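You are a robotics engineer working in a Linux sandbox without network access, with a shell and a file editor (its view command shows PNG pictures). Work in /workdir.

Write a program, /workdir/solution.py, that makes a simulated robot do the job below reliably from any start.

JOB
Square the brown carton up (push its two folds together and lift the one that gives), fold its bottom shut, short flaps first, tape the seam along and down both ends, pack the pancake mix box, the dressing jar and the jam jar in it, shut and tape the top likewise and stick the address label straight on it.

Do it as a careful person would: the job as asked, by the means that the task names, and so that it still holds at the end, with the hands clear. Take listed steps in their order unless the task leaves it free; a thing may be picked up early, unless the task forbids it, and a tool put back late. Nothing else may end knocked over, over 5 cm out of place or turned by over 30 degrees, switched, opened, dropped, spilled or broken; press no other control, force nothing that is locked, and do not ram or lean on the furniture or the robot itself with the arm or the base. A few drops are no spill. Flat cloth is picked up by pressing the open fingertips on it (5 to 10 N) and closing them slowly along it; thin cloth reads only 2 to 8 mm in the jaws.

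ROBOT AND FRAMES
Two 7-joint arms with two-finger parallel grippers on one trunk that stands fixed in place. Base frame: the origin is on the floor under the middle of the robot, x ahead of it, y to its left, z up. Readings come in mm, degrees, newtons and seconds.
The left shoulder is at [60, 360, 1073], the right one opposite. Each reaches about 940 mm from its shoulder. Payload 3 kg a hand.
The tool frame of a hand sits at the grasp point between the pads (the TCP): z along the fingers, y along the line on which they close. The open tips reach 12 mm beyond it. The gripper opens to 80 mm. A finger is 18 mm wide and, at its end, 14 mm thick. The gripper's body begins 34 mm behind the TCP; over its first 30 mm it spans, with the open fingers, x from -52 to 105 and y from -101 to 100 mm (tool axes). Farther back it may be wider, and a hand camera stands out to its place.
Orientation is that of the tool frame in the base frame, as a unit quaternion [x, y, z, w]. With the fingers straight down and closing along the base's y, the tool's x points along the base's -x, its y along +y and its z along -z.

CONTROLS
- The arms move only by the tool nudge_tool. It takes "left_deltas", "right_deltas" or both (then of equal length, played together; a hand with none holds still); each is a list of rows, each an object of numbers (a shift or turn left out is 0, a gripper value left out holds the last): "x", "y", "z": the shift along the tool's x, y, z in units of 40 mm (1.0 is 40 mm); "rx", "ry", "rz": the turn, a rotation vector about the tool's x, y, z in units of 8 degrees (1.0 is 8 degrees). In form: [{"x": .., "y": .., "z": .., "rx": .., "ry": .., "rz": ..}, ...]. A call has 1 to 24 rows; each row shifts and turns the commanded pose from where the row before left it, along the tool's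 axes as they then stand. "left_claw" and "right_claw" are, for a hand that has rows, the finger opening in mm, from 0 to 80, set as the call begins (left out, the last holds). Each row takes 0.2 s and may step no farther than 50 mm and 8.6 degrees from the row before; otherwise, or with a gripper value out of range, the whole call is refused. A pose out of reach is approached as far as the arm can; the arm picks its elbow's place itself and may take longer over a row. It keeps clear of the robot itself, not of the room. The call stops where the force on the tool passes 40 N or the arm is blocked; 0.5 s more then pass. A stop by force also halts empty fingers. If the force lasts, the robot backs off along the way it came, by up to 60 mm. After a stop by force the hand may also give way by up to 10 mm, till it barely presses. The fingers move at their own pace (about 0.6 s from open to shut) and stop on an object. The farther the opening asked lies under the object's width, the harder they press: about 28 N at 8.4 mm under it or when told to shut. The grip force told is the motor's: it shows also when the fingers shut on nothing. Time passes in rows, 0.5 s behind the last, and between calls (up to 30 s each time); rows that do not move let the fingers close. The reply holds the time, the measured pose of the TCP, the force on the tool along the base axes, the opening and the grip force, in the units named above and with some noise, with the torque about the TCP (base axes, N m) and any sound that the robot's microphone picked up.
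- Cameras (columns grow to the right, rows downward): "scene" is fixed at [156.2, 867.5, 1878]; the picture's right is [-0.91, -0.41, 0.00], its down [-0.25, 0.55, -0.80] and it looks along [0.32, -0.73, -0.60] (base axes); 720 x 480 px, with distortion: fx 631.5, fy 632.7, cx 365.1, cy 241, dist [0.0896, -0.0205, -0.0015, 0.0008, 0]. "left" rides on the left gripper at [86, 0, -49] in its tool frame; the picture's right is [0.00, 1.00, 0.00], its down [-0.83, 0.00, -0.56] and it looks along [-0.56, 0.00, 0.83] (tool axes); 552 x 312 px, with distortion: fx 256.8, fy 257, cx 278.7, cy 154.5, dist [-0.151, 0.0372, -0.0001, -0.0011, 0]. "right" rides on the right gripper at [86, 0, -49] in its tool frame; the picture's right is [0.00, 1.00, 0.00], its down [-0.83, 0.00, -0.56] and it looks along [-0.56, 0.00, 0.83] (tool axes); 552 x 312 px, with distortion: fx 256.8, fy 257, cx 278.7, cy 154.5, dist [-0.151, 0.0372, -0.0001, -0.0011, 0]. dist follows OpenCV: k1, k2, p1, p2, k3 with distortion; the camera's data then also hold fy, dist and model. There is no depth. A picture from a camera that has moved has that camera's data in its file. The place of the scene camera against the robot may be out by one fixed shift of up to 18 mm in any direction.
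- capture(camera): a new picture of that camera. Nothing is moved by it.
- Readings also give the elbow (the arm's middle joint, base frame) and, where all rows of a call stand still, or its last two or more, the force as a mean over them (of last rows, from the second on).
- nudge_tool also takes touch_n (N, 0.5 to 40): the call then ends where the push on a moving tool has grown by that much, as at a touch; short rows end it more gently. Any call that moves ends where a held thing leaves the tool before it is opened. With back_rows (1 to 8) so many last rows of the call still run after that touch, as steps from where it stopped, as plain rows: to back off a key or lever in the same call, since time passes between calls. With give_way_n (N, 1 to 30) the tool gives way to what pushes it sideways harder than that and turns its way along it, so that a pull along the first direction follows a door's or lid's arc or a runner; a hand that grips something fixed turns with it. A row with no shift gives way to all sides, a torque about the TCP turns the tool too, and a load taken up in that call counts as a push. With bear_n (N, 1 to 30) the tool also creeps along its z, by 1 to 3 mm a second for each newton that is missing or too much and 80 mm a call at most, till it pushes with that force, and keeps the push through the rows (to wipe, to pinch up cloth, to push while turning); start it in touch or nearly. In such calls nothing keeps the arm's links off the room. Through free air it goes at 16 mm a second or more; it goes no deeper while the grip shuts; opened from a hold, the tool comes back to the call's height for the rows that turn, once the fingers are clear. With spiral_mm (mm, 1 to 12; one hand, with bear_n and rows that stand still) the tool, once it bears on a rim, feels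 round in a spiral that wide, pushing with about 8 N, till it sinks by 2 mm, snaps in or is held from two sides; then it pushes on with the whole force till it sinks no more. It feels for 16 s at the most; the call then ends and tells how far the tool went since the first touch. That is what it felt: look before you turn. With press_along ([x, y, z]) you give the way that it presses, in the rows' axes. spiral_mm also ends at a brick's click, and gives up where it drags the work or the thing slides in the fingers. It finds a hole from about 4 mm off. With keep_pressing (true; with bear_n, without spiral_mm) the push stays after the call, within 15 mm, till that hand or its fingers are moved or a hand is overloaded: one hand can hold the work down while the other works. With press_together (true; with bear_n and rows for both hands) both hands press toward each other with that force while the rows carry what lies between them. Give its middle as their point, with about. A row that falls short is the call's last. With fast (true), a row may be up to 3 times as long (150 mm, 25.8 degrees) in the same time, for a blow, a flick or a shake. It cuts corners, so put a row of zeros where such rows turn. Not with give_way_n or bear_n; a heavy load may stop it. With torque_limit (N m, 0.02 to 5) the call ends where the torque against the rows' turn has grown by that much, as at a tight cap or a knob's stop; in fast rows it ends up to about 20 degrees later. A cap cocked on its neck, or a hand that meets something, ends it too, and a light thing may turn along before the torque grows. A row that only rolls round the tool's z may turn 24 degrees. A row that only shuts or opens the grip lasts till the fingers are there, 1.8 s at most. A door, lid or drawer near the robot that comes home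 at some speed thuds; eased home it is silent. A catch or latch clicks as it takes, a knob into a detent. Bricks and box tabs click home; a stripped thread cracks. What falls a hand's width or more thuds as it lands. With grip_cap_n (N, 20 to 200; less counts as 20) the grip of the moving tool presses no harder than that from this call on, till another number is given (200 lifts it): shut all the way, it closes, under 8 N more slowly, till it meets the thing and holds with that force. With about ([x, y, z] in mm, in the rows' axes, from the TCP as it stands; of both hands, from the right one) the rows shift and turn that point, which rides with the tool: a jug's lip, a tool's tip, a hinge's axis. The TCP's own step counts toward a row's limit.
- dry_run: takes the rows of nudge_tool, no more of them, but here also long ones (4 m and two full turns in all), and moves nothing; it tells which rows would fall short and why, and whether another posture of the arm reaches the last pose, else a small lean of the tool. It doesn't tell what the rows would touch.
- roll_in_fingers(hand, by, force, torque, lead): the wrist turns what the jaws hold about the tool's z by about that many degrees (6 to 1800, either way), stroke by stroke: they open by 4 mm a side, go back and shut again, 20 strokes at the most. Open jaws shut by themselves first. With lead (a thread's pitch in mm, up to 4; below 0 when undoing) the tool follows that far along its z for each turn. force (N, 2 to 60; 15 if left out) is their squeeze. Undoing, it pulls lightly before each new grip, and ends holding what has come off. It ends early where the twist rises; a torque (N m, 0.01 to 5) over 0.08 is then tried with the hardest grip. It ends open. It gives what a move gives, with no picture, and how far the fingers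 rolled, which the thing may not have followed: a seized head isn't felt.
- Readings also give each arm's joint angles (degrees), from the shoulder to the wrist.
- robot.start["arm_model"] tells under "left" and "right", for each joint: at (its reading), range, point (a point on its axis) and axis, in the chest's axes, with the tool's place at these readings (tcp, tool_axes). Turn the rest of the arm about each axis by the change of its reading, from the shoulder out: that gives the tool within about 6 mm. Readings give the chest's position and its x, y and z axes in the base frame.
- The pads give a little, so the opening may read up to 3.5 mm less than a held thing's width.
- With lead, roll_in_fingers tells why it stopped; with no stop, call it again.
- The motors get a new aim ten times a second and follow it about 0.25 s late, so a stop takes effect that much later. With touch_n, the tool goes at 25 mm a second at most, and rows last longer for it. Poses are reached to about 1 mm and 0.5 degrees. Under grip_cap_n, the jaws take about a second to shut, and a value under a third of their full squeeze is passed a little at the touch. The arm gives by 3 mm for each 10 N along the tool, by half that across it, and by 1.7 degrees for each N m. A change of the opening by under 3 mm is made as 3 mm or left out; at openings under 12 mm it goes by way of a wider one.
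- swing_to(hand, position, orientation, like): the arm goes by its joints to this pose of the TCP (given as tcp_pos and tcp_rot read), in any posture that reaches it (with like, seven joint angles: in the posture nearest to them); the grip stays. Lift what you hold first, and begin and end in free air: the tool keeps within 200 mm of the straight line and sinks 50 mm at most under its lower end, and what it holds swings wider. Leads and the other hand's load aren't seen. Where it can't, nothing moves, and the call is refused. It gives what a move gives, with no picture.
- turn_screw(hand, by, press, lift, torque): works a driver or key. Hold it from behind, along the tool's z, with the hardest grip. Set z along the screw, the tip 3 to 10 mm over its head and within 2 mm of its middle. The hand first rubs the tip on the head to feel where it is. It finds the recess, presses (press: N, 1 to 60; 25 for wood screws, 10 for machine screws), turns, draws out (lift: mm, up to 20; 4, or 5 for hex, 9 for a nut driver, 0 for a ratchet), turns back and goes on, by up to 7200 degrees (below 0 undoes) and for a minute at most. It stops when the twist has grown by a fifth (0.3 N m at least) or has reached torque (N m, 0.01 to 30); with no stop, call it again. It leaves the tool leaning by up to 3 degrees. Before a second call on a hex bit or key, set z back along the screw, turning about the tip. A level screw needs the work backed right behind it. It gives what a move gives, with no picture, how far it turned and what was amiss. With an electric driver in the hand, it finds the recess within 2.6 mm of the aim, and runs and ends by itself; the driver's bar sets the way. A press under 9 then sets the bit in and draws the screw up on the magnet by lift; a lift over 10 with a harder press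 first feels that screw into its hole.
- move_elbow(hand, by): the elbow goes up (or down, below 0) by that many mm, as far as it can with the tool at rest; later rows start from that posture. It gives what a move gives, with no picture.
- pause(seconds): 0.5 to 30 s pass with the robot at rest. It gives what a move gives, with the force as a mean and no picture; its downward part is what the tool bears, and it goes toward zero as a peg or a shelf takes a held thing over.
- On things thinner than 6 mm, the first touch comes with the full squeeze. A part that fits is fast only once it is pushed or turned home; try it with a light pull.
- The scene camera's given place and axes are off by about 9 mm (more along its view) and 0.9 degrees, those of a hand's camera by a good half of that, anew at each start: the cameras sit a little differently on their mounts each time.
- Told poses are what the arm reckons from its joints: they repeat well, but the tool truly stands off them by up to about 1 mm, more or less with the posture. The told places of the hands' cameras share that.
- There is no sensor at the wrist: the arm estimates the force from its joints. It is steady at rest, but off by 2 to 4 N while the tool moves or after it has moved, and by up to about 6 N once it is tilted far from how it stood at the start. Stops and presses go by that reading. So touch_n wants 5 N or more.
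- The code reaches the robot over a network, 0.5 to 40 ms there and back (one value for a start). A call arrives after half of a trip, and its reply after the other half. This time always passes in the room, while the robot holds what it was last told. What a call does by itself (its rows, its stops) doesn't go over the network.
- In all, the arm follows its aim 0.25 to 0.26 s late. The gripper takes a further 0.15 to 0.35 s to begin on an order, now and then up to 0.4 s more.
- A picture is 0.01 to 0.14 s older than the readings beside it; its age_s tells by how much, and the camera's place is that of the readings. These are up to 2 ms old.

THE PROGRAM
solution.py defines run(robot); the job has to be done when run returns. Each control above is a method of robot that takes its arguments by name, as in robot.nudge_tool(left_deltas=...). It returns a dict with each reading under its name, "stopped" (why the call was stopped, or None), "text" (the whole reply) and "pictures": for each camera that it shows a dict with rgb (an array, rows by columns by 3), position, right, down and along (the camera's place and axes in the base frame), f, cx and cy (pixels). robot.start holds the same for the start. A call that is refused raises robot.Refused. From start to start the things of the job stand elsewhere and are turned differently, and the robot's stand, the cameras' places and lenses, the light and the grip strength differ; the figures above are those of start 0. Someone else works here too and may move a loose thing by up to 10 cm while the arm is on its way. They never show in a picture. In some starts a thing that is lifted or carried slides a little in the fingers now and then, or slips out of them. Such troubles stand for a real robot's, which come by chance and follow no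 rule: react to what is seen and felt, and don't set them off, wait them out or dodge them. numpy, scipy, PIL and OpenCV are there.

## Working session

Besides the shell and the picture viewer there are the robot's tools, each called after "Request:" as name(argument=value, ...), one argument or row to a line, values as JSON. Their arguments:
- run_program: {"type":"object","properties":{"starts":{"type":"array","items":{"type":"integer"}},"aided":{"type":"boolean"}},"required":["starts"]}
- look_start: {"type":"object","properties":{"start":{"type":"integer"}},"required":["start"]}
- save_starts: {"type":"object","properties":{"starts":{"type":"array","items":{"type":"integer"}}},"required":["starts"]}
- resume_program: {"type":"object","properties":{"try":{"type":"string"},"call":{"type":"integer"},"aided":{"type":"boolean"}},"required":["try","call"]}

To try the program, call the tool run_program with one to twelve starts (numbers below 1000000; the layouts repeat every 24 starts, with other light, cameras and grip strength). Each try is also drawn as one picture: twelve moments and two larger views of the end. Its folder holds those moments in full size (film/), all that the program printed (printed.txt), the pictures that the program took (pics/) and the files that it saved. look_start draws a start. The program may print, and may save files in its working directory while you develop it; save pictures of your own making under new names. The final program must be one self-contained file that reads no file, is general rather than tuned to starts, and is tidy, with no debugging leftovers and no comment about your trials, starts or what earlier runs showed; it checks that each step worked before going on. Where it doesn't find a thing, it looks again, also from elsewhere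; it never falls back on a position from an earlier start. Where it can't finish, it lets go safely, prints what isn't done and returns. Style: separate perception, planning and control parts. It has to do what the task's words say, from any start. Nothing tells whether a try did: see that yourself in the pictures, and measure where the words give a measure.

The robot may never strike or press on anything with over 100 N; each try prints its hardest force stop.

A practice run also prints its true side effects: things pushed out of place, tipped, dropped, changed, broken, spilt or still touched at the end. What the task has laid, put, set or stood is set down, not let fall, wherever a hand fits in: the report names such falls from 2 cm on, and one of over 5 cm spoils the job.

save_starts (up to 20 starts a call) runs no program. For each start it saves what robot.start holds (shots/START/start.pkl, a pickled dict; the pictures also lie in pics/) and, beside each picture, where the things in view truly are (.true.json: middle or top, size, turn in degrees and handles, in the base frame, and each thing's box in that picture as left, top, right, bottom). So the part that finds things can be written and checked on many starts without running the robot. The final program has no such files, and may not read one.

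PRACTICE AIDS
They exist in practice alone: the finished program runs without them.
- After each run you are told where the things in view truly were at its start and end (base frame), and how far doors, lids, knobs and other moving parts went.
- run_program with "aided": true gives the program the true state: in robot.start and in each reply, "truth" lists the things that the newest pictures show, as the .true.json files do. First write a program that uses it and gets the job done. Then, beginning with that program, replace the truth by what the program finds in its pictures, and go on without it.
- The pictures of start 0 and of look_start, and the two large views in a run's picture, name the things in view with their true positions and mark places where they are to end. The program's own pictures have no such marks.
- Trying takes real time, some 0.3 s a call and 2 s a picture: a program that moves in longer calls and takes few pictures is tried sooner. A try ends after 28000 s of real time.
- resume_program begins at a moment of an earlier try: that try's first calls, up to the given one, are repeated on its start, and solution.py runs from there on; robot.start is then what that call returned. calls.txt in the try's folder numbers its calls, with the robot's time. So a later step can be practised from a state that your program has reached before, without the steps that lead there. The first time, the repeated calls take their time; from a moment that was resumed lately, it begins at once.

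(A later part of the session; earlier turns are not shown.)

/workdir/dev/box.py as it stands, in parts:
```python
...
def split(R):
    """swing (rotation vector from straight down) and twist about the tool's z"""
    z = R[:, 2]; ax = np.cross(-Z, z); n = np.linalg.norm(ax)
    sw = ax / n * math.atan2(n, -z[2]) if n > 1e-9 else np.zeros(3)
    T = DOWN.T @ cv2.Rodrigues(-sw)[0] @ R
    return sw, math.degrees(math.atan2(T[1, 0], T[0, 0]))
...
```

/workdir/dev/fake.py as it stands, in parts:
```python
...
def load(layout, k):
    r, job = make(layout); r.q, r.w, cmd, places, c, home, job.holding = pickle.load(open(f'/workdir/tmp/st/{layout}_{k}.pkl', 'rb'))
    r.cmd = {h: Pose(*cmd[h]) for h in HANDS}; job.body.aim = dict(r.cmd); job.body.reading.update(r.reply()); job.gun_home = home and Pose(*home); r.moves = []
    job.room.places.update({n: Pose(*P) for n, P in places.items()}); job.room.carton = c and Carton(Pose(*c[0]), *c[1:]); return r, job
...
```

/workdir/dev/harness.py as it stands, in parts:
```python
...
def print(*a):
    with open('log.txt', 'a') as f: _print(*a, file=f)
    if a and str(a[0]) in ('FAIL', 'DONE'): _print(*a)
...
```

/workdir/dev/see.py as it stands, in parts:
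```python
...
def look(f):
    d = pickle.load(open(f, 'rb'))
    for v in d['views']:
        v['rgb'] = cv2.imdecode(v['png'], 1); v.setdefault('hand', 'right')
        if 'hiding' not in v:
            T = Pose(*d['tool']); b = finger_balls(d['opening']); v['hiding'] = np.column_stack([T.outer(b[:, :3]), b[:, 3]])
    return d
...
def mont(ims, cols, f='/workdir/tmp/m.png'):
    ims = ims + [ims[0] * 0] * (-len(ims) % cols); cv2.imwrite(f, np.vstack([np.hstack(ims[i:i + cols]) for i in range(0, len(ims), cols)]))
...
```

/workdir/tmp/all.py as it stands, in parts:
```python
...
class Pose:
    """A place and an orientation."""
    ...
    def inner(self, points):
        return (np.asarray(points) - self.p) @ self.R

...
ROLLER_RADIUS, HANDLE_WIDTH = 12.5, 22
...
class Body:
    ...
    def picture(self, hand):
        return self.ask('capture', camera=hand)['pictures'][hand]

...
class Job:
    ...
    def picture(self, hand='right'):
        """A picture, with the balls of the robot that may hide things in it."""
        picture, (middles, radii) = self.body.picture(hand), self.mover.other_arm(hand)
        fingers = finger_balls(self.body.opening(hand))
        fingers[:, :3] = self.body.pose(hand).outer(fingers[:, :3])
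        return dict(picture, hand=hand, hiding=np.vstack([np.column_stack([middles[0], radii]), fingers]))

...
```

```bash
cd /workdir && cat src/30_arms.py src/45_choices.py; cat tmp/g1.py; cat tmp/pre22.py; cat tmp/mk2.sh; cat tmp/fk.sh
```

```text
# =============================================================================================
# Planning: the arms
# =============================================================================================

TIP_CAMERA_SIDE, TIP_FAR_SIDE = vec(9, 0, 12), vec(-9, 0, 12)      # edges of the fingertips, tool frame
HAND_BALLS = np.array(                                             # x, y, z, radius in the tool frame
    [(0, y, -56, 24) for y in range(-80, 81, 20)]
    + [(0, -45, -85, 30), (0, 0, -85, 32), (0, 45, -85, 30), (-38, 0, -58, 19), (-38, 0, -72, 19),
       (88, 0, -62, 25), (52, 0, -75, 15), (0, 0, -125, 46), (0, -55, -122, 32), (0, 55, -122, 32),
       (0, 0, -170, 48), (0, 0, -210, 54)], float)
STRAIGHT_ELBOW = 30            # the fourth joint's reading when the arm is stretched
ENOUGH_MARGIN = 22             # degrees from the joints' limits beyond which nothing is gained
ENOUGH_ROOM = 25               # mm from obstacles beyond which nothing is gained
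STRIDE = 35, 9                 # mm and degrees between the poses at which a path is checked
NO_LOAD = np.zeros((0, 4))


def finger_balls(opening):
    return np.array([(0, side * (opening / 2 + out), z, radius) for side in (-1, 1)
                     for out, z, radius in ((7, 3, 9), (9, -10, 11), (13, -24, 13))], float)


class Arm:
    """The kinematics of one arm, worked out for many postures at once."""

    def __init__(self, model, chest):
        self.zero = np.array(model['at'], float)
        self.limits = np.array(model['range'], float)
        self.limits[3, 0] = STRAIGHT_ELBOW
        self.points = chest.outer(model['point'])
        self.axes = np.array([unit(chest.R @ axis) for axis in model['axis']])
        self.tool = chest @ Pose(model['tcp'], np.array(model['tool_axes'], float).T)
        self.cross = np.array([np.cross(np.eye(3), axis) for axis in self.axes])
        self.shoulder = self.points[0]

    def chain(self, q):
        """The tool's places and orientations, and the joints' points and axes."""
        angles = np.radians(q - self.zero)[:, :, None, None]
        spins = np.eye(3) + np.sin(angles) * self.cross + (1 - np.cos(angles)) * (self.cross @ self.cross)
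        R, t = np.broadcast_to(np.eye(3), (len(q), 3, 3)), np.zeros((len(q), 3))
        points, directions = np.empty((len(q), 7, 3)), np.empty((len(q), 7, 3))
        for i in range(7):
            points[:, i], directions[:, i] = R @ self.points[i] + t, R @ self.axes[i]
            R = R @ spins[:, i]
            t = points[:, i] - R @ self.points[i]
        return R @ self.tool.p + t, R @ self.tool.R, points, directions

    def nearer(self, q, pose):
        """The least joint motion toward a pose, and how far off the tool was (mm)."""
        p, R, points, directions = self.chain(q)
        Q = pose.R @ R.transpose(0, 2, 1)
        spin = np.stack([Q[:, 2, 1] - Q[:, 1, 2], Q[:, 0, 2] - Q[:, 2, 0], Q[:, 1, 0] - Q[:, 0, 1]], 1) / 2
        size = np.linalg.norm(spin, axis=1) + 1e-12
        spin *= (np.arctan2(size, (np.trace(Q, axis1=1, axis2=2) - 1) / 2) / size)[:, None]
        error = np.hstack([(pose.p - p) / 300, spin])
        J = np.concatenate([np.cross(directions, p[:, None] - points) / 300, directions], 2)
        step = np.degrees(J @ np.linalg.solve(J.transpose(0, 2, 1) @ J + 4e-4 * np.eye(6), error[:, :, None]))[:, :, 0]
        step *= np.minimum(1, 25 / (np.abs(step).max(axis=1, keepdims=True) + 1e-9))
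        return q + step, 300 * np.linalg.norm(error, axis=1)

    def postures(self, pose, count=90):
        """Different postures that reach a pose."""
        q = np.random.RandomState(0).uniform(self.limits[:, 0] * 0.85, self.limits[:, 1] * 0.85, (count, 7))
        q[:, 1], q[:, 3] = np.abs(q[:, 1]) * 0.8, 100
        for _ in range(32):
            q, off = self.nearer(q, pose)
            q = np.clip(q, self.limits[:, 0] + 4, self.limits[:, 1] - 4)
        kept = []
        for posture in q[off < 1]:
            if all(np.abs(posture - other).max() > 8 for other in kept):
                kept.append(posture)
        return np.array(kept).reshape(-1, 7)

    def follow(self, q, path):
        """The postures along a path (steps, postures, joints) and each one's least margin to the limits."""
        trail, lost = [q], np.zeros(len(q), bool)
        for pose in subdivide([path], *STRIDE)[0]:
            for _ in range(3):
                q, off = self.nearer(q, pose)
            lost |= (off > 3) | (np.abs(q - trail[-1]).max(axis=1) > 35)
            trail.append(q)
            if lost.all():
                break
        trail = np.array(trail)
        return trail, np.where(lost, -99, self.margin(trail).min(axis=0))

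    def margin(self, q):
        return np.minimum(q - self.limits[:, 0], self.limits[:, 1] - q).min(axis=-1)

    def balls(self, q, extra=NO_LOAD):
        """The middles and radii of balls that cover forearm, wrist, hand and what rides on the tool."""
        p, R, points, directions = self.chain(q)
        riding = np.vstack([HAND_BALLS, extra])
        elbow, wrist, across = points[:, 3], points[:, 5], directions[:, 5]
        links = [(wrist, 58), (wrist + 70 * across, 52), (wrist + (elbow - wrist) * 0.25 + 60 * across, 48),
                 ((elbow + wrist) / 2, 62), (wrist + (elbow - wrist) * 0.75, 66), (elbow, 80)]
        middles = np.concatenate([np.stack([middle for middle, _ in links], 1),
                                  p[:, None] + riding[:, :3] @ R.transpose(0, 2, 1)], 1)
        return middles, np.concatenate([[radius for _, radius in links], riding[:, 3]])

    def sweep(self, q, path):
        """The arm's balls at each pose of a path that it follows from one posture."""
        trail = self.follow(q, path)[0][:, 0]
        return self.balls(trail[np.minimum(np.arange(len(path)), len(trail) - 1)])

    def room(self, trail, solids, extra=NO_LOAD, other=None):
        """For each posture's trail, the least distance to the solids and to the other arm's balls (still or in step)."""
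        middles, radii = self.balls(trail.reshape(-1, 7), extra)
        own = len(radii) - len(extra)
        least = np.minimum(clearance(middles, [solid for solid in solids if not solid.support], radii),
                           clearance(middles[:, :own], [solid for solid in solids if solid.support], radii[:own]))
        least, middles = least.reshape(trail.shape[:2]), middles.reshape(*trail.shape[:2], -1, 3)
        for k, radius in enumerate(other[1] if other else ()):
            apart = np.linalg.norm(middles - other[0][:, None, None, k], axis=-1) - radii - radius
            least = np.minimum(least, apart.min(axis=-1))
        return least.min(axis=0)

    def rate(self, q, path, solids, extra=NO_LOAD, other=None):
        """How well each posture follows a path; at 0 it meets a limit or an obstacle."""
        if not len(q):
            return np.zeros(0)
        trail, margin = self.follow(q, path)
        score = np.minimum(margin, ENOUGH_MARGIN)
        able = margin > 0
        if able.any():
            room = self.room(trail[:, able], solids, extra, other)
            score[able] = np.minimum(score[able], 3 + room) + np.minimum(room, ENOUGH_ROOM) / 10 + score[able] / 10
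        return score

    def best_rating(self, path, solids=(), extra=NO_LOAD):
        return self.rate(self.postures(path[0]), path, solids, extra).max(initial=-99)


def tilt_and_twist(R):
    """An orientation as a tilt from straight down (rotation vector) and a twist about the fingers."""
    axis = np.cross(-Z, R[:, 2])
    size = np.linalg.norm(axis)
    tilt = axis / size * math.atan2(size, -R[2, 2]) if size > 1e-9 else np.zeros(3)
    return tilt, bearing((DOWN.T @ from_rotvec(-tilt) @ R)[:, 0])


def crossings(start, end):
    """Ways from one pose to another that keep the fingers as low as they can, twisting either way round."""
    (tilt0, twist0), (tilt1, twist1) = tilt_and_twist(start.R), tilt_and_twist(end.R)
    short = wrap(twist1 - twist0)
    for twist in (short, short - math.copysign(360, short)):
        if abs(twist) < 320:
            count = max(3, math.ceil(abs(twist) / 30))
            yield [Pose(start.p + (end.p - start.p) * share,
                        from_rotvec(tilt0 + (tilt1 - tilt0) * share) @ DOWN @ turn(Z, twist0 + twist * share))
                   for share in np.linspace(0, 1, count + 1)]


class Routes:
    """Finds ways through free air for one arm, from where it stands."""

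    HEIGHTS = (0, 960, 1040, 1120, 1200)
    GOOD = 18

    def __init__(self, arm, q, start, solids, extra, other):
        self.arm, self.q, self.start = arm, q, start
        self.solids, self.extra, self.other = solids, extra, other

    def toward(self, goal, rate):
        """Yields (poses before a swing, the swing's posture or None, poses after), the best first.

        rate tells how good the postures are in which the arm may arrive."""
        found, tried = [], set()
        for height in self.HEIGHTS:
            lifted, hover = (pose.at_height(max(height, pose.p[2])) for pose in (self.start, goal))
            if (lifted.p[2], hover.p[2]) in tried:
                continue
            tried.add((lifted.p[2], hover.p[2]))
            for crossing in self.direct(lifted, hover):
                way = crossing + [goal]
                rating, q = self.travel(self.q, [self.start] + way)
                if rating[0] > 0:
                    rating = min(rating[0], rate(q)[0])
                    if rating >= self.GOOD:
                        yield [], None, way
                    else:
                        found.append((rating, ([], None, way)))
            if 1000 < height < 1200:
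                found += self.swings(lifted, hover, goal, rate)
        found.sort(key=lambda entry: -entry[0])
        yield from (route for rating, route in found[:8] if rating > 0)

    def direct(self, lifted, hover):
        """Straight crossings, then ones that bend toward the robot, to the arm's own side or away from the robot."""
        outward = unit(level((lifted.p + hover.p) / 2 - self.arm.shoulder))
        aside = np.cross(Z, outward) * np.sign(self.arm.shoulder[1])
        for bend in (0 * Z, -110 * outward, 160 * aside, 70 * outward, 160 * aside - 110 * outward):
            for crossing in crossings(lifted, hover):
                shares = np.linspace(0, 1, len(crossing))
                yield [pose.moved(bend * sin(180 * share)) for pose, share in zip(crossing, shares)]

    def travel(self, q, way):
        """Rates a way through free air.  Where it starts or ends near something, it may stay that near."""
        trail, margin = self.arm.follow(q, way)
        if (margin <= 0).all():
            return margin, trail[-1]
        return np.minimum(np.minimum(margin + 8, 30), self.clearness(trail)), trail[-1]

    def clearness(self, trail):
        room, *ends = (self.arm.room(part, self.solids, self.extra, self.other) for part in (trail, trail[:1], trail[-1:]))
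        return np.where(room >= np.maximum(np.minimum(*ends), -8) - 1, 30, room - 6)

    def swings(self, lifted, hover, goal, rate):
        rating, q = self.travel(self.q, [self.start, lifted])
        postures = self.arm.postures(hover)
        if rating[0] <= 0 or not len(postures):
            return []
        ratings, arrived = self.travel(postures, [hover, goal])
        ratings = np.minimum(ratings, rate(arrived))
        trail = q + (postures - q) * np.linspace(0, 1, 25)[:, None, None]
        ratings = np.minimum(ratings, self.clearness(trail) - 8) - np.abs(postures - q).max(axis=1) / 60
        return [(rating, ([lifted], posture, [hover, goal])) for rating, posture in zip(ratings, postures)]


# =============================================================================================
# Planning: where to work and how to take things
# =============================================================================================

BEST_SITE = vec(648, -215, 0)          # where both hands reach all of the carton best
FOLD_OFFSET = (-20, -110, 0)           # where the carton is squared up, from there
PARKS = {'left': Pose((400, 230, 1100), DOWN), 'right': Pose((430, -520, 1100), DOWN)}
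UPRIGHT_REACH = 790                    # from the shoulder, with the fingers straight down
OUTLINES = {name: np.vstack([solid.surface(30) for solid in SHAPES[name]]) for name in (*GOODS, GUN)}
PACKING_LEANS = {PANCAKE: 15, DRESSING: -14, JAM: -14}
SHIFTING_LEANS = (0, -14, 14, -28, 28)
CARRYING_HEIGHTS = (16, JAR_HEIGHT + 14, 2 * ON_BOTTOM + FLAP + 14)
SLOTS = {PANCAKE: 0, DRESSING: 60, JAM: -60}      # along the carton


def between(first, last, count=8):
    return [first.toward(last, share) for share in np.linspace(0, 1, count + 1)]


def hand_balls(poses, opening=0):
    balls = np.vstack([HAND_BALLS, finger_balls(opening)])
    return np.vstack([np.column_stack([pose.outer(balls[:, :3]), balls[:, 3]]) for pose in poses])


def ball_room(balls, solids):
    return float(clearance(balls[:, :3], solids, balls[:, 3]))


def hand_room(poses, solids, opening=0):
    return ball_room(hand_balls(poses, opening), solids)


def gap(name, place, solids):
    return float(clearance(place.outer(OUTLINES[name]), solids))


class Planner:
    """Chooses places and grasps that suit the room and the arms."""

    def __init__(self, arms, room):
        self.arms, self.room = arms, room

    def on_table(self, points):
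        """How far inside the table's edges the outermost of these points is."""
        inside = vec(TABLE_DEPTH, TABLE_WIDTH) / 2 - np.abs(self.room.places[TABLE].inner(points)[..., :2])
        return float(inside.min())

    def out_from(self, hand, point):
        return level(point - self.arms[hand].shoulder)

    def best(self, paths, *handled, hand='right', opening=0):
        """The path that the arm can follow best."""
        solids, best = self.room.solids(*handled), (0, None)
        for path in paths:
            rating = self.arms[hand].best_rating(path, solids, finger_balls(opening))
            if rating > best[0]:
                best = rating, path
            if rating >= Routes.GOOD + 4:
                break
        if best[1] is None:
            raise Trouble('the %s hand cannot reach there' % hand)
        return best[1]

    @staticmethod
    def slide(name, start, goal, solids):
        """The places through which a thing slides to a goal without meeting these solids, or None."""
        least = min(10, *(gap(name, place, solids) - 2 for place in (start, goal)))
        middle, across = start.toward(goal, 0.5), np.cross(Z, unit(goal.p - start.p + 1e-6 * X))
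        for bend in (0, -20, 20, -40, 40, -70, 70):
            way = between(start, middle.moved(across * bend), 4)[:-1] + between(middle.moved(across * bend), goal, 4)
            if clearance(np.vstack([place.outer(OUTLINES[name]) for place in way]), solids) >= least:
                return way
        return None

    # ---- the places of the carton

    def site(self):
        """Where the carton is to stand: as near the best place as the table allows."""
< truncated lines 298-322 >
...t(ahead, aside, 0), yaw) for ahead in range(-30, 91, 15) for aside in range(50, 231, 15)
                  for yaw in np.clip(now.yaw + vec(0, -10, 10, -20), -15, 15)]
        places.sort(key=lambda place: 2 * (place.p - goal.p) @ goal.y + place.distance_to(now) + 3 * place.angle_to(now))
        least = min(5, clearance(now.outer(outline), fixed) - 1)
        for place in places:
            if self.fold_room(place) >= 12 and all(clearance(pose.outer(outline), fixed) >= least for pose in between(now, place)):
                return place
        raise Trouble('there is no room to square the carton up')

    def working_space(self, flat=None):
        """Balls that fill what the carton and the hands sweep low over the table; flat is where the flat carton is slid."""
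        site, now = self.site(), self.room.carton
        standing, upright = Carton(site.raised(ON_FLAPS)), Carton(site.raised(ON_BOTTOM))
        cartons, poses = [now] + [upright.changed(upper=(angle, 0, angle, 0)) for angle in (-100, -135)], []
        if flat is not None:
            goal = self.fold_goal()
            cartons += [Carton.lying(pose, 2) for pose in between(now.floor(), flat, 4)]
            cartons += [Carton.lying(pose, skew) for pose, skew in zip(between(flat, goal, 3), (20, 40, 65, 90))]
            cartons += [Carton(pose) for pose in standing_up(cartons[-1], site)[::2]]
            poses += fold_approach(flat)['left'] + fold_lift(flat, goal)['left'][::2] + fold_release(goal)
        if flat is not None or now.pose.p[2] > upright.pose.p[2] + 20:
            cartons += [Carton(site.moved(site.x * ahead).raised(ON_BOTTOM), lower=SHUT) for ahead in (-30, 30)]
            for stage in (standing if flat is not None else now, tipped(standing, site)):
                poses += [pose for paths in quarter_turn(stage, site) for pose in paths['left']]
        poses += [long_spread(upright, angle)['left'] for angle in (-100, -135)]
        poses += [gun_pose(standing.lid(), *stop) @ GUN_HOLD for stop in tape_track()[0][:2]]
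        points = np.vstack([solid.surface(40) for carton in cartons for solid in carton.solids()])
        balls = np.vstack([hand_balls(poses, 30), np.column_stack([points, np.full(len(points), 6.0)])])
        return balls[balls[:, 2] - balls[:, 3] < site.p[2] + JAR_HEIGHT + 25]

    # ---- the goods

    def reaches(self, hand, pose, spare=0):
        """Whether a grasp is within the arm's reach, which grows as the hand leans toward its shoulder."""
        outward = self.out_from(hand, pose.p)
        return np.linalg.norm(outward) + spare < UPRIGHT_REACH + 165 * (pose.z @ unit(outward))

    def grasps(self, hand, name, place, leans, solids, spare=0):
        """The grasps of a good at a place that are within reach and clear of these solids, with so much to spare."""
        inward = bearing(-self.out_from(hand, place.p))
        sides = [place.yaw, place.yaw + 180] if name == PANCAKE else [inward + by for by in range(-180, 180, 30)]
        sides.sort(key=lambda side: abs(wrap(side - inward)))
        for lean, side in itertools.product(leans, sides):
            grasp = good_grasp(name, place, heading(side), lean)
            if self.reaches(hand, grasp, spare) and hand_room([grasp, grasp.raised(40), grasp.raised(90)], solids, 76) > 2 + spare / 2:
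                yield grasp

    def obstacles(self, *but):
        return [solid for solid in self.room.solids(*but) if not solid.support]

    def in_way(self, name, place, space, margin=6):
        return ball_room(space, [solid.placed(place) for solid in SHAPES[name]]) < margin

    def at_its_turn(self, name):
        """What will stand round a good when it is to be packed."""
        carton = self.room.carton if self.room.carton.lower == SHUT else Carton(self.site().raised(ON_BOTTOM), lower=SHUT)
        if carton.upper[LEFT] > -30:
            carton = carton.changed(upper=(-68, 0, -68, 0))
        return self.obstacles(CARTON, *GOODS[:GOODS.index(name) + 1]) + carton.solids()

    def packable(self, name, place, spare=0):
        """Whether the right hand will be able to take a good at this place as it has to for packing."""
        return any(self.grasps('right', name, place, [PACKING_LEANS[name]], self.at_its_turn(name), spare))

    def takeable(self, name, place, spare=0):
        """Whether a hand will be able to take a good at this place in some way."""
        solids = self.at_its_turn(name)
        return any(any(self.grasps(hand, name, place, SHIFTING_LEANS, solids, spare)) for hand in HANDS)

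    def spare_places(self, name):
        """Free places on the table for a good, the nearest first.  The right side is needed till the carton is upright."""
        table, now = self.room.places[TABLE], self.room.places[name]
        others = self.obstacles(name)
        spots = np.array([table.at(x, y, 0) for x in np.arange(-TABLE_DEPTH / 2, TABLE_DEPTH / 2, 15)
                          for y in np.arange(-TABLE_WIDTH / 4, TABLE_WIDTH / 2, 15)])
        spots = spots[(clearance(spots[:, None] + 8 * Z, others) > 45) & ((spots[:, 1] > BEST_SITE[1]) | (self.room.carton.lower == SHUT))]
        places = [Pose.upright(spot, now.yaw + by) for spot in spots for by in ((0, -30, 30, -60, 60, 90) if name == PANCAKE else (0,))]
        places.sort(key=lambda place: place.distance_to(now) + abs(wrap(place.yaw - now.yaw)))
        return (place for place in places if self.on_table(place.outer(OUTLINES[name])) > 10 and gap(name, place, others) > 24)

    def shifting(self, name, *wishes):
        """The hand and path that take a good to the nearest place that meets the first wish that can be met.

        The path begins above the good, goes down to it and ends with the good set down."""
        now, solids = self.room.places[name], self.obstacles(name)
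        grasps = [(hand, grasp) for lean in SHIFTING_LEANS for hand in ('right', 'left')
                  for grasp in self.grasps(hand, name, now, [lean], solids)]
        for wish in wishes if grasps else ():
            tried = []
            for place in self.spare_places(name):
                if len(tried) > 30 or any(place.distance_to(old) + place.angle_to(old) < 25 for old in tried) or not wish(place):
                    continue
                tried.append(place)
                ways = (self.slide(name, now.raised(height), place.raised(height), solids) for height in CARRYING_HEIGHTS)
                way = next(filter(None, ways), None)
                for hand, grasp in grasps if way else ():
                    path = [grasp.raised(90)] + riding(grasp, [now] + way + [place])
                    if (self.reaches(hand, path[-1]) and hand_room(path[1:] + [path[-1].raised(45)], solids, 66) > 2
                            and self.arms[hand].best_rating(path, self.room.solids(name), finger_balls(70)) > 4):
                        return hand, path
        raise Trouble('the %s cannot be set aside' % name)

    def clearing(self, name, space):
        """The shift that takes a good out of the working space, if possible to where it can be packed from."""
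        def aside(place):
            return not self.in_way(name, place, space, 16)

        return self.shifting(name, lambda place: aside(place) and self.packable(name, place, 8),
                             lambda place: aside(place) and self.takeable(name, place, 8), aside)

    def fetching(self, name, space):
        """The shift that takes a good to where it can be packed from."""
        now = self.room.places[name]
        return self.shifting(name, lambda place: place.distance_to(now) > 20 and not self.in_way(name, place, space)
                             and self.packable(name, place, 14))

    def freeing(self, name, blocked, space):
        """The shift that takes a good away from another one, which the hands do not get at."""
        near = [solid.placed(self.room.places[blocked]) for solid in SHAPES[blocked]]
        least = gap(name, self.room.places[name], near) + 45
        return self.shifting(name, lambda place: gap(name, place, near) > least and not self.in_way(name, place, space))

    def packing(self, name):
        """The path that puts a good in the open carton.

        The pancake box goes in the middle, where the hand's body just fits lengthwise; it passes the flaps askew."""
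        box = self.room.carton.pose
        slot = box @ Pose((SLOTS[name], 0, 2 * CARD - ON_BOTTOM))
        sides = [box.y, -box.y] if name == PANCAKE else [-box.x * np.sign(SLOTS[name])]
        rim = box.at(0, 0, LONG_HINGE)[2]
        clear = rim + FLAP + 12 + (PANCAKE_SIZE[2] if name == PANCAKE else JAR_HEIGHT)

        def paths():
            lean, others = PACKING_LEANS[name], self.obstacles(name)
            for grasp in self.grasps('right', name, self.room.places[name], [lean], others):
                for side, askew in itertools.product(sides, (35, -35) if name == PANCAKE else (0,)):
                    put, entry = (good_grasp(name, slot, turn(Z, by) @ side, lean) for by in (0, askew))
                    lowering = [entry.at_height(rim + 25), put.at_height(rim + 5), put]
                    for crossing in crossings(grasp.at_height(clear), entry.at_height(clear)):
                        yield [grasp.raised(90), grasp] + crossing + lowering
        return 'right', self.best(paths(), name, CARTON, opening=70)

    # ---- the tape gun

    def grip_room(self, gun):
        """How much room the hand has at the gun's handle; below 0 it cannot take the gun there."""
        grip = gun @ GUN_HOLD
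        fixed = self.obstacles(GUN)
        return min(hand_room([grip, grip.raised(60)], fixed, 50) - 2, UPRIGHT_REACH + 15 - np.linalg.norm(self.out_from('right', grip.p)))

    def gun_slide(self, goal):
        return self.slide(GUN, self.room.places[GUN], goal, self.room.solids(GUN, TABLE))

    def gun_fetching(self):
        """The gun's slide to the nearest place where its handle can be taken."""
        now, others = self.room.places[GUN], self.room.solids(GUN, TABLE)
        hub = Pose(GUN_HUB * (1, 1, 0))
        places = [(now @ hub).moved(vec(ahead, aside, 0)) @ Pose.upright((0, 0, 0), yaw) @ hub.inverse()
                  for ahead in range(-220, 1, 12) for aside in range(-36, 220, 12) for yaw in (0, -10, 10, -20, 20, 30)]
        places.sort(key=lambda place: place.distance_to(now) + 3 * place.angle_to(now))
        for room in (14, 8, 3):
            for place in places:
                if (np.linalg.norm(self.out_from('right', place.outer(GUN_GRIP))) < UPRIGHT_REACH + 15 - room
                        and self.grip_room(place) >= room and gap(GUN, place, others) >= room):
                    way = self.gun_slide(place)
                    if way and any(self.gun_presses(way)):
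                        return way
        raise Trouble('there is no room to take the tape gun')

    def gun_presses(self, way):
        """The hand's paths for a slide of the gun that leave it room: above it, touching it, then pressed on it all the way."""
        far = max((way[0], way[-1]), key=lambda place: np.linalg.norm(self.out_from('right', place.outer(GUN_HUB))))
        fixed = self.obstacles(GUN)
        for aside, camera in itertools.product((0, -20, 20, -40, 40), (-1, 1)):
            path = riding(hub_press(far, self.arms['right'].shoulder, camera, aside, 7), [far] + way)[1:]
            if hand_room(path, fixed, 44) > 2:
                yield [path[0].raised(70), path[0].raised(11)] + path + [path[-1].raised(50)]

    def gun_dragging(self, way):
        return 'right', self.best(self.gun_presses(way), GUN, opening=44)

exec(open('/workdir/dev/see.py').read())
def gun_true(d):
    t=d['truth'].get('red tape gun'); T=Pose(*d['tool']); return t and T.inner(t['centre'])
ims=[]
for f in ('runs/074_start22/look019.pkl','runs/074_start11/look022.pkl','runs/074_start22/look020.pkl','runs/074_start11/look023.pkl','runs/074_start18/look033.pkl','runs/074_start7/look029.pkl'):
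    d=look(f); T=Pose(*d['tool']); p=d['views'][0]; p['hiding']=np.zeros((0,4)); e=Spy(state(d['after'])); e.mounts['right']=Pose(*d['mount']); v=e.view(p)
    c=gun_true(d); G=T@GUN_HOLD.inverse(); G=G.moved(T.outer(c)-G.at(0,0,29)); print(c, d['truth']['red tape gun'])
    im=cv2.resize(p['rgb'][150:,150:450,::-1],None,fx=2,fy=2,interpolation=cv2.INTER_CUBIC)
    for q in v.project(G.outer(gun_outline().points)): cv2.circle(im,(int((q[0]-150+.5)*2),int((q[1]-150+.5)*2)),2,(0,255,0),-1)
    ims.append(im)
mont(ims,2)
def gun_state(robot):
    job = dev_job(robot, resume={'after': {'places': {'table': ([791.72, -328.11, 740.0], np.array([[0.999998, -0.002167, 0.0], [0.002167, 0.999998, 0.0], [0.0, 0.0, 1.0]])), 'leaflet': ([941.02, -128.19, 740.0], np.array([[0.991988, -0.12633, 0.0], [0.12633, 0.991988, 0.0], [0.0, 0.0, 1.0]])), 'label feeder': ([687.82, -625.88, 740.0], np.array([[0.990462, -0.137786, 0.0], [0.137786, 0.990462, 0.0], [0.0, 0.0, 1.0]])), 'tape gun': ([828.23, -505.92, 740.0], np.array([[0.410872, -0.911693, 0.0], [0.911693, 0.410872, -0.0], [0.0, -0.0, 1.0]])), 'dressing jar': ([789.98, -15.52, 740.0], np.array([[1.0, -0.0, 0.0], [0.0, 1.0, 0.0], [0.0, 0.0, 1.0]])), 'jam jar': ([786.71, 73.22, 740.0], np.array([[1.0, -0.0, 0.0], [0.0, 1.0, 0.0], [0.0, 0.0, 1.0]])), 'pancake mix box': ([586.92, 67.5, 740.0], np.array([[0.046684, 0.99891, 0.0], [-0.99891, 0.046684, 0.0], [0.0, 0.0, 1.0]]))}, 'carton': {'pose': ([644.72, -206.46, 866.0], np.array([[0.999401, 0.034613, 0.0], [-0.034613, 0.999401, 0.0], [-0.0, -0.0, 1.0]])), 'upper': [90.0, 90.0, 90.0, 90.0], 'lower': [0, 0, 0, 0], 'skew': 87.24717336085189}}, 'mount': ([2.97, -4.02, -4.47], np.array([[0.999985, -0.003322, 0.004252], [0.003306, 0.999988, 0.003636], [-0.004264, -0.003622, 0.999984]])), 'home':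 ([890.91, -596.52, 740.0], np.array([[0.324601, -0.945851, 0.0], [0.945851, 0.324601, 0.0], [0.0, 0.0, 1.0]])), 'holding': True}); b = job.body; job.holding = True
    place = job.room.places.pop(GUN); job.taken['right'] = GUN, place, place @ GUN_HOLD, HANDLE_WIDTH; job.mover.loads['right'] = load_balls(GUN, GUN_HOLD)
    b.aim['left'] = seam_press(job.room.carton)
    return job
def tl(job, tag):
    b = job.body; lid = job.room.carton.lid(); F = [b.force(h) for h in HANDS]; Tq = np.array(b.reading['right_wrist_torque']); roller = lid.inner((b.pose('right') @ GUN_HOLD.inverse()).outer(GUN_ROLLER))
    print(tag, 'roller', roller, 'L', F[0], 'R', F[1], 'Ty %.2f' % Tq[1], 'w', b.opening('right'), 'rips', b.sounds.count('rip'), 'snap' in b.sounds)
#!/bin/bash
cd /workdir; cat src/*.py dev/harness.py > solution.py; cat >> solution.py; python3 -m py_compile solution.py
#!/bin/bash
cd /workdir; export OMP_NUM_THREADS=1
L=(${@:-0 1 2 3 5 7 8 9 10 11 12 14 15 16 17 18 19 20 21 22 23}); n=${#L[@]}; h=$((n/2))
python3 dev/fake.py -q ${L[@]:0:$h} > tmp/f1.txt 2>&1 & python3 dev/fake.py -q ${L[@]:$h} > tmp/f2.txt 2>&1; wait
cat tmp/f1.txt tmp/f2.txt | cut -c1-220
```

```bash
cd /workdir && for s in 11 18 7 22; do echo == $s; grep -E "lifted|above|far |top |near |cut |TROUBLE|FAIL|stopped|peeled|over " runs/074_start$s/log.txt | cut -c1-200; done; cat dev/see.py | head -60
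```

```text
== 11
    stopped stopped in row 2 (right hand): the force on the tool passed its limit at 40 N (the reading
  TROUBLE stopped in row 2 (right hand): the force on the tool passed its limit at 40 N (the readings are from after the stop); the commanded pose is now the measured one [('close', 2100), ('fold_long
   22 t474 lifted [-1.9 -3.2 23.1] [-0.2 -0.6 -3.2] 21.9 rips 0 snaps 0 (array([-46.3,  17.4,   8.9]), 0)
   23 t490 above [-1.7 -4.8 22.2] [-1.5  0.   0.1] 21.9 rips 0 snaps 0 (array([-45.5,  16.8,   9.2]), 89)
   24 t507 far [-2.2 -4.4 22.8] [ 0.6 -0.3  0.7] 21.9 rips 1 snaps 0 (array([-45.1,  16.7,   9.6]), 89)
   25 t534 top [-2.6  3.  23.6] [-1.5  2.6  3.5] 21.9 rips 12 snaps 0 (array([-45.5,  17. ,   9.7]), 89)
  TROUBLE the right hand fell short [('close', 2101), ('tape', 2209)]
FAIL Traceback (most recent call last):
== 18
  TROUBLE the jam jar is not in the fingers [('take', 1853)]
  TROUBLE the right hand fell short [('close', 2100), ('fold_long_flaps', 2087), ('ride_flap', 2040), ('press_along', 2036)]
   32 t579 lifted [ 2.9 -1.1 11.6] [-0.8  0.5 -3.4] 22.0 rips 0 snaps 0 (array([-41.6,  17.6,   1. ]), 0)
   33 t599 above [ 1.8 -1.5 12.1] [ 2.6  6.1 -4.7] 22.0 rips 0 snaps 0 (array([-43.1,  17.6,   0.7]), 90)
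   34 t615 far [ 2.2 -1.  12.2] [ 4.9  4.5 -1. ] 22.0 rips 4 snaps 0 (array([-42.9,  17.8,   1.3]), 90)
   35 t642 top [-1.5 -0.4 14.4] [ 3.5  5.5 -3.6] 22.0 rips 14 snaps 0 (array([-42.8,  17.6,   0.8]), 90)
   36 t661 near [ 1.   0.6 13.5] [-1.7  6.  -4.5] 22.0 rips 15 snaps 0 (array([-42.3,  17.1,   0.5]), 90)
   37 t677 cut [ 0.8  0.9 14.2] [ 1.4  5.4 -5. ] 22.0 rips 15 snaps 1 (array([-42.8,  17.6,   0.5]), 90)
== 5 turn_over 759 call 306
  TROUBLE the left hand cannot reach there [('open_out', 2141), ('push_flaps', 2126), ('reach_both', 1716)]
  TROUBLE the left hand cannot reach there [('open_out', 2141), ('push_flaps', 2126), ('reach_both', 1716)]
  TROUBLE the left hand cannot reach there [('open_out', 2141), ('push_flaps', 2126), ('reach_both', 1716)]
FAIL the left hand cannot reach there
== 7
    stopped stopped in row 14 (right hand): the force on the tool passed its limit at 43 N (the readin
  TROUBLE stopped in row 14 (right hand): the force on the tool passed its limit at 43 N (the readings are from after the stop); the commanded pose is now the measured one [('close', 2100), ('fold_lon
    stopped stopped in row 22 (right hand): the force on the tool passed its limit at 41 N (the readin
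  TROUBLE stopped in row 22 (right hand): the force on the tool passed its limit at 41 N (the readings are from after the stop); the commanded pose is now the measured one [('close', 2100), ('fold_lon
   28 t586 lifted [ 1.6 -3.1 13.8] [ 0.1 -0.4 -6. ] 21.9 rips 0 snaps 0 (array([-41.1,  17.8,  -1. ]), 0)
   29 t603 above [ 1.6 -2.9 16.6] [-1.1 -0.7 -4.2] 21.9 rips 0 snaps 0 (array([-41.5,  17.2,   1.2]), 92)
   30 t619 far [ 1.5 -3.5 16.6] [-2.5  0.2 -4.1] 21.9 rips 2 snaps 0 (array([-41.4,  17.2,   0.6]), 92)
   31 t646 top [-0.9  0.1 16.1] [-2.5  0.  -4.2] 21.9 rips 10 snaps 0 (array([-41.8,  17.8,   1. ]), 91)
   32 t666 near [ 3.1 -1.2 15.3] [-7.1  1.5 -2.2] 21.9 rips 14 snaps 1 (array([-42.7,  17.6,   0.9]), 89)
   33 t676 cut [ 3.8 -2.1 13.7] [-1.6 -1.6 -4.8] 21.9 rips 14 snaps 1 (array([-41.7,  17.7,   2.1]), 92)
== 5 turn_over 750 call 280
  TROUBLE the fingers have missed the walls [('turn_over', 2115)]
    stopped stopped in row 5 (right hand): the force on the tool passed its limit at 52 N (the reading
  TROUBLE stopped in row 5 (right hand): the force on the tool passed its limit at 52 N (the readings are from after the stop); the commanded pose is now the measured one [('open_out', 2141), ('push_f
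    stopped stopped in row 4 (right hand): the force on the tool passed its limit at 53 N (the reading
  TROUBLE stopped in row 4 (right hand): the force on the tool passed its limit at 53 N (the readings are from after the stop); the commanded pose is now the measured one [('open_out', 2141), ('push_f
    stopped stopped in row 4 (right hand): the force on the tool passed its limit at 50 N (the reading
  TROUBLE stopped in row 4 (right hand): the force on the tool passed its limit at 50 N (the readings are from after the stop); the commanded pose is now the measured one [('open_out', 2141), ('push_f
FAIL stopped in row 4 (right hand): the force on the tool passed its limit at 50 N (the readings are from after the stop); the commanded pose is now the measured one
== 22
   19 t405 lifted [ 2.8  1.9 10.7] [-0.3 -1.2 -3.7] 21.8 rips 0 snaps 0 (array([-39.6,  17.4,   0.5]), 0)
   20 t415 above [ 2.9  2.3 10.8] [-0.5 -0.9 -3.2] 21.8 rips 0 snaps 0 (array([-40.3,  17.8,   0.8]), 90)
   21 t431 far [ 2.5  2.6 11.3] [-0.9  0.5 -2.7] 21.8 rips 1 snaps 0 (array([-39.8,  17.5,   0.4]), 90)
   22 t458 top [-0.8  1.8  8.3] [-4.1  0.8  2.8] 21.8 rips 11 snaps 0 (array([-40. ,  17. ,   0.6]), 90)
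   23 t478 near [2.9 2.2 8. ] [-3.2  0.5 -1.8] 21.8 rips 14 snaps 0 (array([-40.2,  17.1,   0.3]), 90)
   24 t493 cut [3.5 1.  7.9] [-3.8 -0.7 -0.7] 21.8 rips 14 snaps 1 (array([-40.4,  17.4,   1.2]), 90)
== 5 turn_over 559 call 219
   66 t1157 lifted [-0.8  0.3 13.4] [ 0.7 -0.3 -4.6] 21.8 rips 14 snaps 1 (array([-43.2,  16.7,   3.1]), 0)
   67 t1167 above [ 0.   0.8 12.3] [ 0.3 -0.1 -3.3] 21.8 rips 14 snaps 1 (array([-44.2,  17.3,   1.5]), 90)
   68 t1183 far [-0.2  0.9 12.6] [2.2 0.2 0.2] 21.8 rips 5 snaps 1 (array([-43.6,  17.3,   1.5]), 89)
   69 t1210 top [-1.7  5.4 12.8] [ 0.5 -0.8 -1. ] 21.8 rips 13 snaps 1 (array([-44. ,  17.2,   2.5]), 90)
   70 t1229 near [ 4.5  1.4 10.3] [-8.9 -0.7 -0.6] 21.8 rips 17 snaps 2 (array([-42.5,  17.3,   2.1]), 90)
   71 t1239 cut [ 2.3  2.5 11.8] [-0.6  0.2 -3.8] 21.8 rips 17 snaps 2 (array([-43.3,  17.2,   1.7]), 90)
   80 t1338 peeled [ 1.5  0.7 -0.1] [0.7 0.6 0.1] 0.3 rips 17 snaps 3 (array([-1.8, -9.1, 58.1]), 49)
   81 t1348 over [0.7 1.4 0.9] [0.5 0.2 0.9] 0.3 rips 17 snaps 3 (array([-1.8, -7.6, 57.8]), 55)
"""offline perception tests on saved looks"""
import sys, glob, pickle, time
exec(compile(''.join(open(f).read() for f in sorted(glob.glob('/workdir/src/*.py'))), '/workdir/tmp/all.py', 'exec'))
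open('/workdir/tmp/all.py', 'w').write(''.join(open(f).read() for f in sorted(glob.glob('/workdir/src/*.py'))))
np.set_printoptions(precision=1, suppress=True, linewidth=200)
def look(f):
    d = pickle.load(open(f, 'rb'))
    for v in d['views']:
        v['rgb'] = cv2.imdecode(v['png'], 1); v.setdefault('hand', 'right')
        if 'hiding' not in v:
            T = Pose(*d['tool']); b = finger_balls(d['opening']); v['hiding'] = np.column_stack([T.outer(b[:, :3]), b[:, 3]])
    return d
def state(s):
    r = Room(); r.places.update({n: Pose(*P) for n, P in s['places'].items()}); c = s['carton']
    r.carton = c and Carton(Pose(*c['pose']), c['upper'], c['lower'], c['skew'])
    if c and not s.get('centred') and not r.carton.stands(): r.carton = Carton.lying(r.carton.changed(skew=90).floor(), c['skew'])
    return r
class Spy(Eyes):
    log = []; ims = []
    def report(s, name, thing, views, shown, agreeing):
        s.log.append('%s %d/%d' % (name[:4], agreeing.sum(), np.sum(shown))); s.last = name, thing, views, shown, agreeing
    def draw(s, Z=2, only=None):
        name, thing, views, shown, agreeing = s.last; out = []
        o = thing if isinstance(thing, Outline) else s.outline(name, thing)
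        for k, v in enumerate(views):
            im = cv2.resize(np.clip(v.rgb * 135 * (0.6 + 0.4 * v.clear[..., None]), 0, 255).astype(np.uint8)[:, :, ::-1], None, fx=Z, fy=Z, interpolation=cv2.INTER_CUBIC)
            for p, a in zip(v.project(o.points[shown[k]]), agreeing[k][shown[k]]):
                cv2.circle(im, tuple(np.round(((p + .5) * Z - .5) * 16).astype(int)), 16, (0, 255, 0) if a else (255, 0, 0), -1, cv2.LINE_AA, 4)
            out.append(im)
        return out
def mont(ims, cols, f='/workdir/tmp/m.png'):
    ims = ims + [ims[0] * 0] * (-len(ims) % cols); cv2.imwrite(f, np.vstack([np.hstack(ims[i:i + cols]) for i in range(0, len(ims), cols)]))
def err(a, b, name=''):
    if isinstance(a, Carton):
        e = a.pose.p[:2] - b.pose.p[:2]; y = math.degrees(to_rotvec(a.pose.R @ b.pose.R.T)[2])
        return '(%.1f %.1f %.1f)' % (*e, y) + (' flaps %s skew %.1f' % (np.array(a.upper) - b.upper, a.skew) if a.skew > 10 else '')
    return '(%.1f %.1f %.1f)' % (*(a.p - b.p)[:2], 0 if 'jar' in name else wrap(a.yaw - b.yaw, 180 if name == PANCAKE else 360))
def true_state(d):
    r = state(d['after']); T = d['truth']
    for n in (*GOODS, GUN, FEEDER, LEAFLET):
        t = T.get({GUN: 'red tape gun'}.get(n, n))
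        if t: r.places[n] = Pose.upright((*t['centre'][:2], 740), t['yaw'] + 90 * (n in (FEEDER, LEAFLET)))
    r.places[TABLE] = Pose((792, -331, 740)); return r
def calibrated(run, verbose=True):
    d = next(d for d in map(look, sorted(glob.glob(run + '/look*.pkl'))[:3]) if d['kind'] == 'calibrate'); true = true_state(d); e = Spy(Room()); e.log = []
    t = time.time(); ok = e.survey(d['views'][:3]); t1 = time.time()
    show = lambda: print('  ', *['%s%s' % (n[:4], err(P, true.places[n], n)) for n, P in e.room.places.items()], e.room.carton and err(e.room.carton, true.carton))
    if verbose: print(run[-11:], ok, *e.log); show()
    if ok: e.calibrate(d['views'])
    if verbose: show(); m = e.mounts['right']; print('   mount', m.p, np.round(np.degrees(to_rotvec(m.R)), 2).tolist(), e.log[-1], 'cpu %.1f %.1f' % (t1 - t, time.time() - t1))
    return e
def replay(e,files,ims=None,kinds=('locate','inspect')):
    for f in files:
        d=look(f)
        if d['kind'] not in kinds: continue
        e.room=state(d['prior']); tr=state(d['after']); t=time.time(); e.log=[]
        for r in (e.room,tr): r.places[TABLE]=Pose((792,-331,740))
        if d['kind']=='locate':
            ok=e.locate(d['name'],d['views'][0]); out=err(e.room.places[d['name']],tr.places[d['name']],d['name'])
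        else: ok=e.inspect(d['views']); out=err(e.room.carton,tr.carton)
```

```bash
cd /workdir && cat > tmp/g2.py <<'E'
exec(open('/workdir/dev/see.py').read())
ims=[]
def band(rgb):
    r,g,b=cv2.split(rgb[-50:-4].astype(np.float32))
    red=(r>1.6*g)&(r>1.6*b)
    n,lab,stats,cent=cv2.connectedComponentsWithStats(red.astype(np.uint8))
    k=1+stats[1:,4].argmax()
    return stats[k,4]/len(r), cent[k][0], red.sum()/len(r)
for f in sorted(glob.glob('runs/074_start*/look*.pkl'))+sorted(glob.glob('runs/077*/look*.pkl')):
    d=pickle.load(open(f,'rb'))
    if d['kind']!='snap' or d['name'] not in ('lifted','above','far','top','near','cut'): continue
    d=look(f); T=Pose(*d['tool']); t=d['truth'].get('red tape gun'); p=d['views'][0]
    print(f[5:], d['name'], t and T.inner(t['centre']), np.round(band(p['rgb']),1), round(p['f']))
    if d['name'] in ('lifted','above'): ims.append(p['rgb'][:,:,::-1])
mont([cv2.resize(i,None,fx=.7,fy=.7) for i in ims],4)
E
python3 tmp/g2.py
```

```text
074_start0/look029.pkl lifted [-41.8  17.6  -1.3] [ 83.7 285.6  92.1] 257
074_start11/look022.pkl lifted [-46.3  17.4   8.9] [ 61.7 283.5  81. ] 257
074_start11/look023.pkl above [-45.5  16.8   9.2] [ 53.6 277.2  57.4] 257
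074_start11/look024.pkl far [-45.1  16.7   9.6] [ 62.1 277.4  65.1] 257
074_start11/look025.pkl top [-45.5  17.    9.7] [ 68.3 280.2  73.5] 257
074_start18/look032.pkl lifted [-41.6  17.6   1. ] [ 66.7 272.   98.3] 257
074_start18/look033.pkl above [-43.1  17.6   0.7] [ 70.3 270.2  71.7] 257
074_start18/look034.pkl far [-42.9  17.8   1.3] [ 70.  270.9  73.5] 257
074_start18/look035.pkl top [-42.8  17.6   0.8] [ 75.1 276.4  88.8] 257
074_start18/look036.pkl near [-42.3  17.1   0.5] [ 72.7 277.1 107.1] 257
074_start18/look037.pkl cut [-42.8  17.6   0.5] [ 73.4 272.4  78.3] 257
074_start22/look019.pkl lifted [-39.6  17.4   0.5] [ 66.7 272.7  95.9] 257
074_start22/look020.pkl above [-40.3  17.8   0.8] [ 70.8 271.3  73.8] 257
074_start22/look021.pkl far [-39.8  17.5   0.4] [ 72.9 273.8  73.4] 257
074_start22/look022.pkl top [-40.   17.    0.6] [ 72.4 272.6  91.8] 257
074_start22/look023.pkl near [-40.2  17.1   0.3] [ 73.5 278.9 109. ] 257
074_start22/look024.pkl cut [-40.4  17.4   1.2] [ 74.3 272.8  81.5] 257
074_start22/look066.pkl lifted [-43.2  16.7   3.1] [ 63.8 273.4  85.9] 257
074_start22/look067.pkl above [-44.2  17.3   1.5] [ 67.3 270.9  71.7] 257
074_start22/look068.pkl far [-43.6  17.3   1.5] [ 67.6 272.2  69.6] 257
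074_start22/look069.pkl top [-44.   17.2   2.5] [ 67.6 273.9  89.3] 257
074_start22/look070.pkl near [-42.5  17.3   2.1] [ 69.4 277.7 102.1] 257
074_start22/look071.pkl cut [-43.3  17.2   1.7] [ 71.7 273.6  84.3] 257
074_start7/look028.pkl lifted [-41.1  17.8  -1. ] [ 76.4 282.6  77.8] 257
074_start7/look029.pkl above [-41.5  17.2   1.2] [ 79.1 281.7  79.5] 257
074_start7/look030.pkl far [-41.4  17.2   0.6] [ 85.5 285.3  85.7] 257
074_start7/look031.pkl top [-41.8  17.8   1. ] [ 82.2 283.9  93.8] 257
074_start7/look032.pkl near [-42.7  17.6   0.9] [ 85.2 290.4 112.9] 257
074_start7/look033.pkl cut [-41.7  17.7   2.1] [ 84.7 283.6  88. ] 257
```

View /workdir/tmp/m.png

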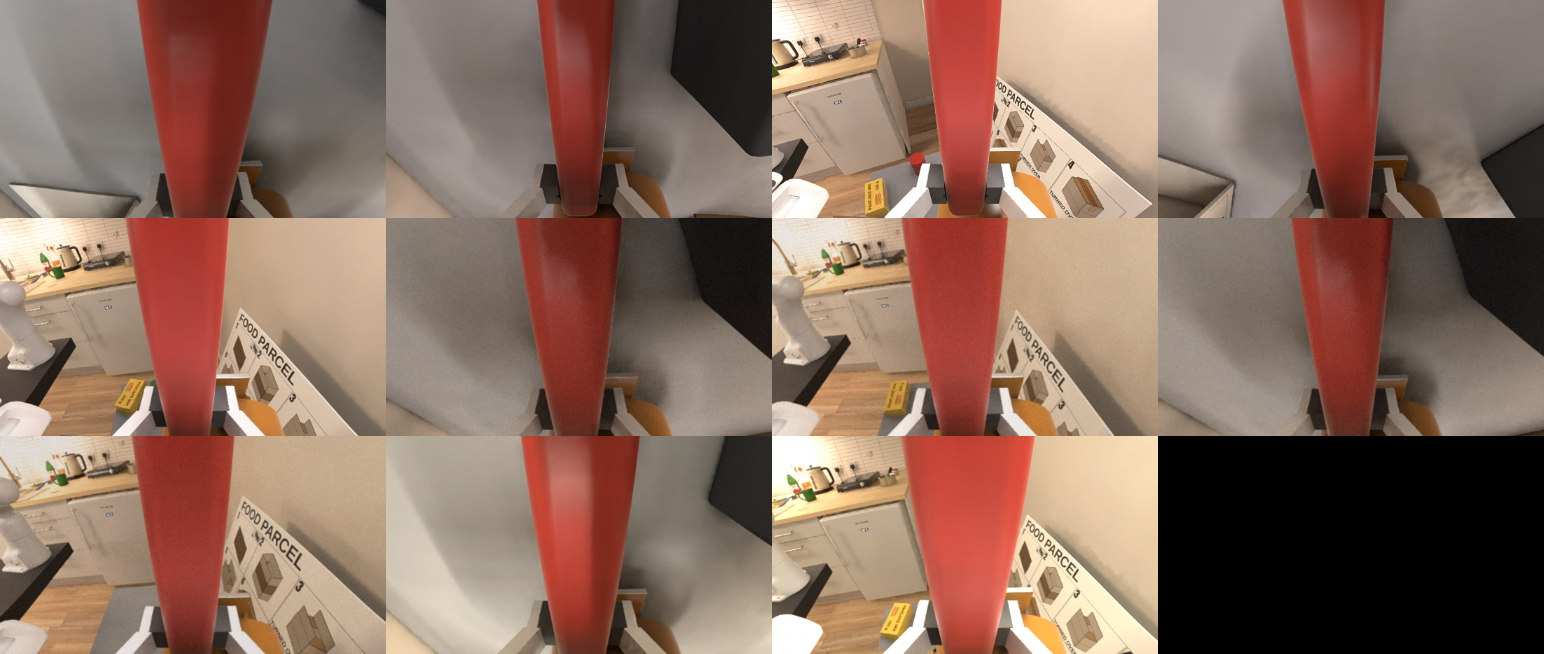

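```bash
cd /workdir && cat > tmp/g2.py <<'E'
exec(open('/workdir/dev/see.py').read())
def depth(picture):
    r,g,b=cv2.split(cv2.blur(picture['rgb'][20:60].astype(np.float32),(3,3)))
    red=(r>1.7*g)&(r>1.7*b)
    width=np.median([np.ptp(np.flatnonzero(row)) if row.any() else 0 for row in red[:,150:-150]])
    return width, red[:,150:-150].sum()/40, 1.05*picture['f']*HANDLE_WIDTH/width
for f in sorted(glob.glob('runs/074_start*/look*.pkl')):
    d=pickle.load(open(f,'rb'))
    if d['kind']!='snap' or d['name'] not in ('lifted','above','top'): continue
    d=look(f); T=Pose(*d['tool']); t=d['truth'].get('red tape gun'); p=d['views'][0]
    print(f[5:], d['name'], t and T.inner(t['centre']), np.round(depth(p),1), d['mount'][0])
E
python3 tmp/g2.py
```

```text
074_start0/look029.pkl lifted [-41.8  17.6  -1.3] [178.  179.6  33.3] [-0.9 -3.3  1. ]
074_start11/look022.pkl lifted [-46.3  17.4   8.9] [104. 105.  57.] [ 1.3 -1.8 -8.4]
074_start11/look023.pkl above [-45.5  16.8   9.2] [103.5 104.4  57.3] [ 1.3 -1.8 -8.4]
074_start11/look025.pkl top [-45.5  17.    9.7] [95.  95.5 62.4] [ 1.3 -1.8 -8.4]
074_start18/look032.pkl lifted [-41.6  17.6   1. ] [136.  126.3  43.6] [ 4.  -3.2 -6.9]
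074_start18/look033.pkl above [-43.1  17.6   0.7] [137.  137.9  43.3] [ 4.  -3.2 -6.9]
074_start18/look035.pkl top [-42.8  17.6   0.8] [120.  120.4  49.4] [ 4.  -3.2 -6.9]
074_start22/look019.pkl lifted [-39.6  17.4   0.5] [142.  143.   41.8] [ 3.  -4.  -4.5]
074_start22/look020.pkl above [-40.3  17.8   0.8] [141.5 142.4  41.9] [ 3.  -4.  -4.5]
074_start22/look022.pkl top [-40.   17.    0.6] [124.  125.9  47.8] [ 3.  -4.  -4.5]
074_start22/look066.pkl lifted [-43.2  16.7   3.1] [136.  136.8  43.6] [ 3.  -4.  -4.5]
074_start22/look067.pkl above [-44.2  17.3   1.5] [135.  136.6  43.9] [ 3.  -4.  -4.5]
074_start22/look069.pkl top [-44.   17.2   2.5] [119.  120.5  49.8] [ 3.  -4.  -4.5]
074_start7/look028.pkl lifted [-41.1  17.8  -1. ] [157.5 145.8  37.7] [0.3 1.1 2.6]
074_start7/look029.pkl above [-41.5  17.2   1.2] [176.5 177.1  33.6] [0.3 1.1 2.6]
074_start7/look031.pkl top [-41.8  17.8   1. ] [155.  155.9  38.3] [0.3 1.1 2.6]
```

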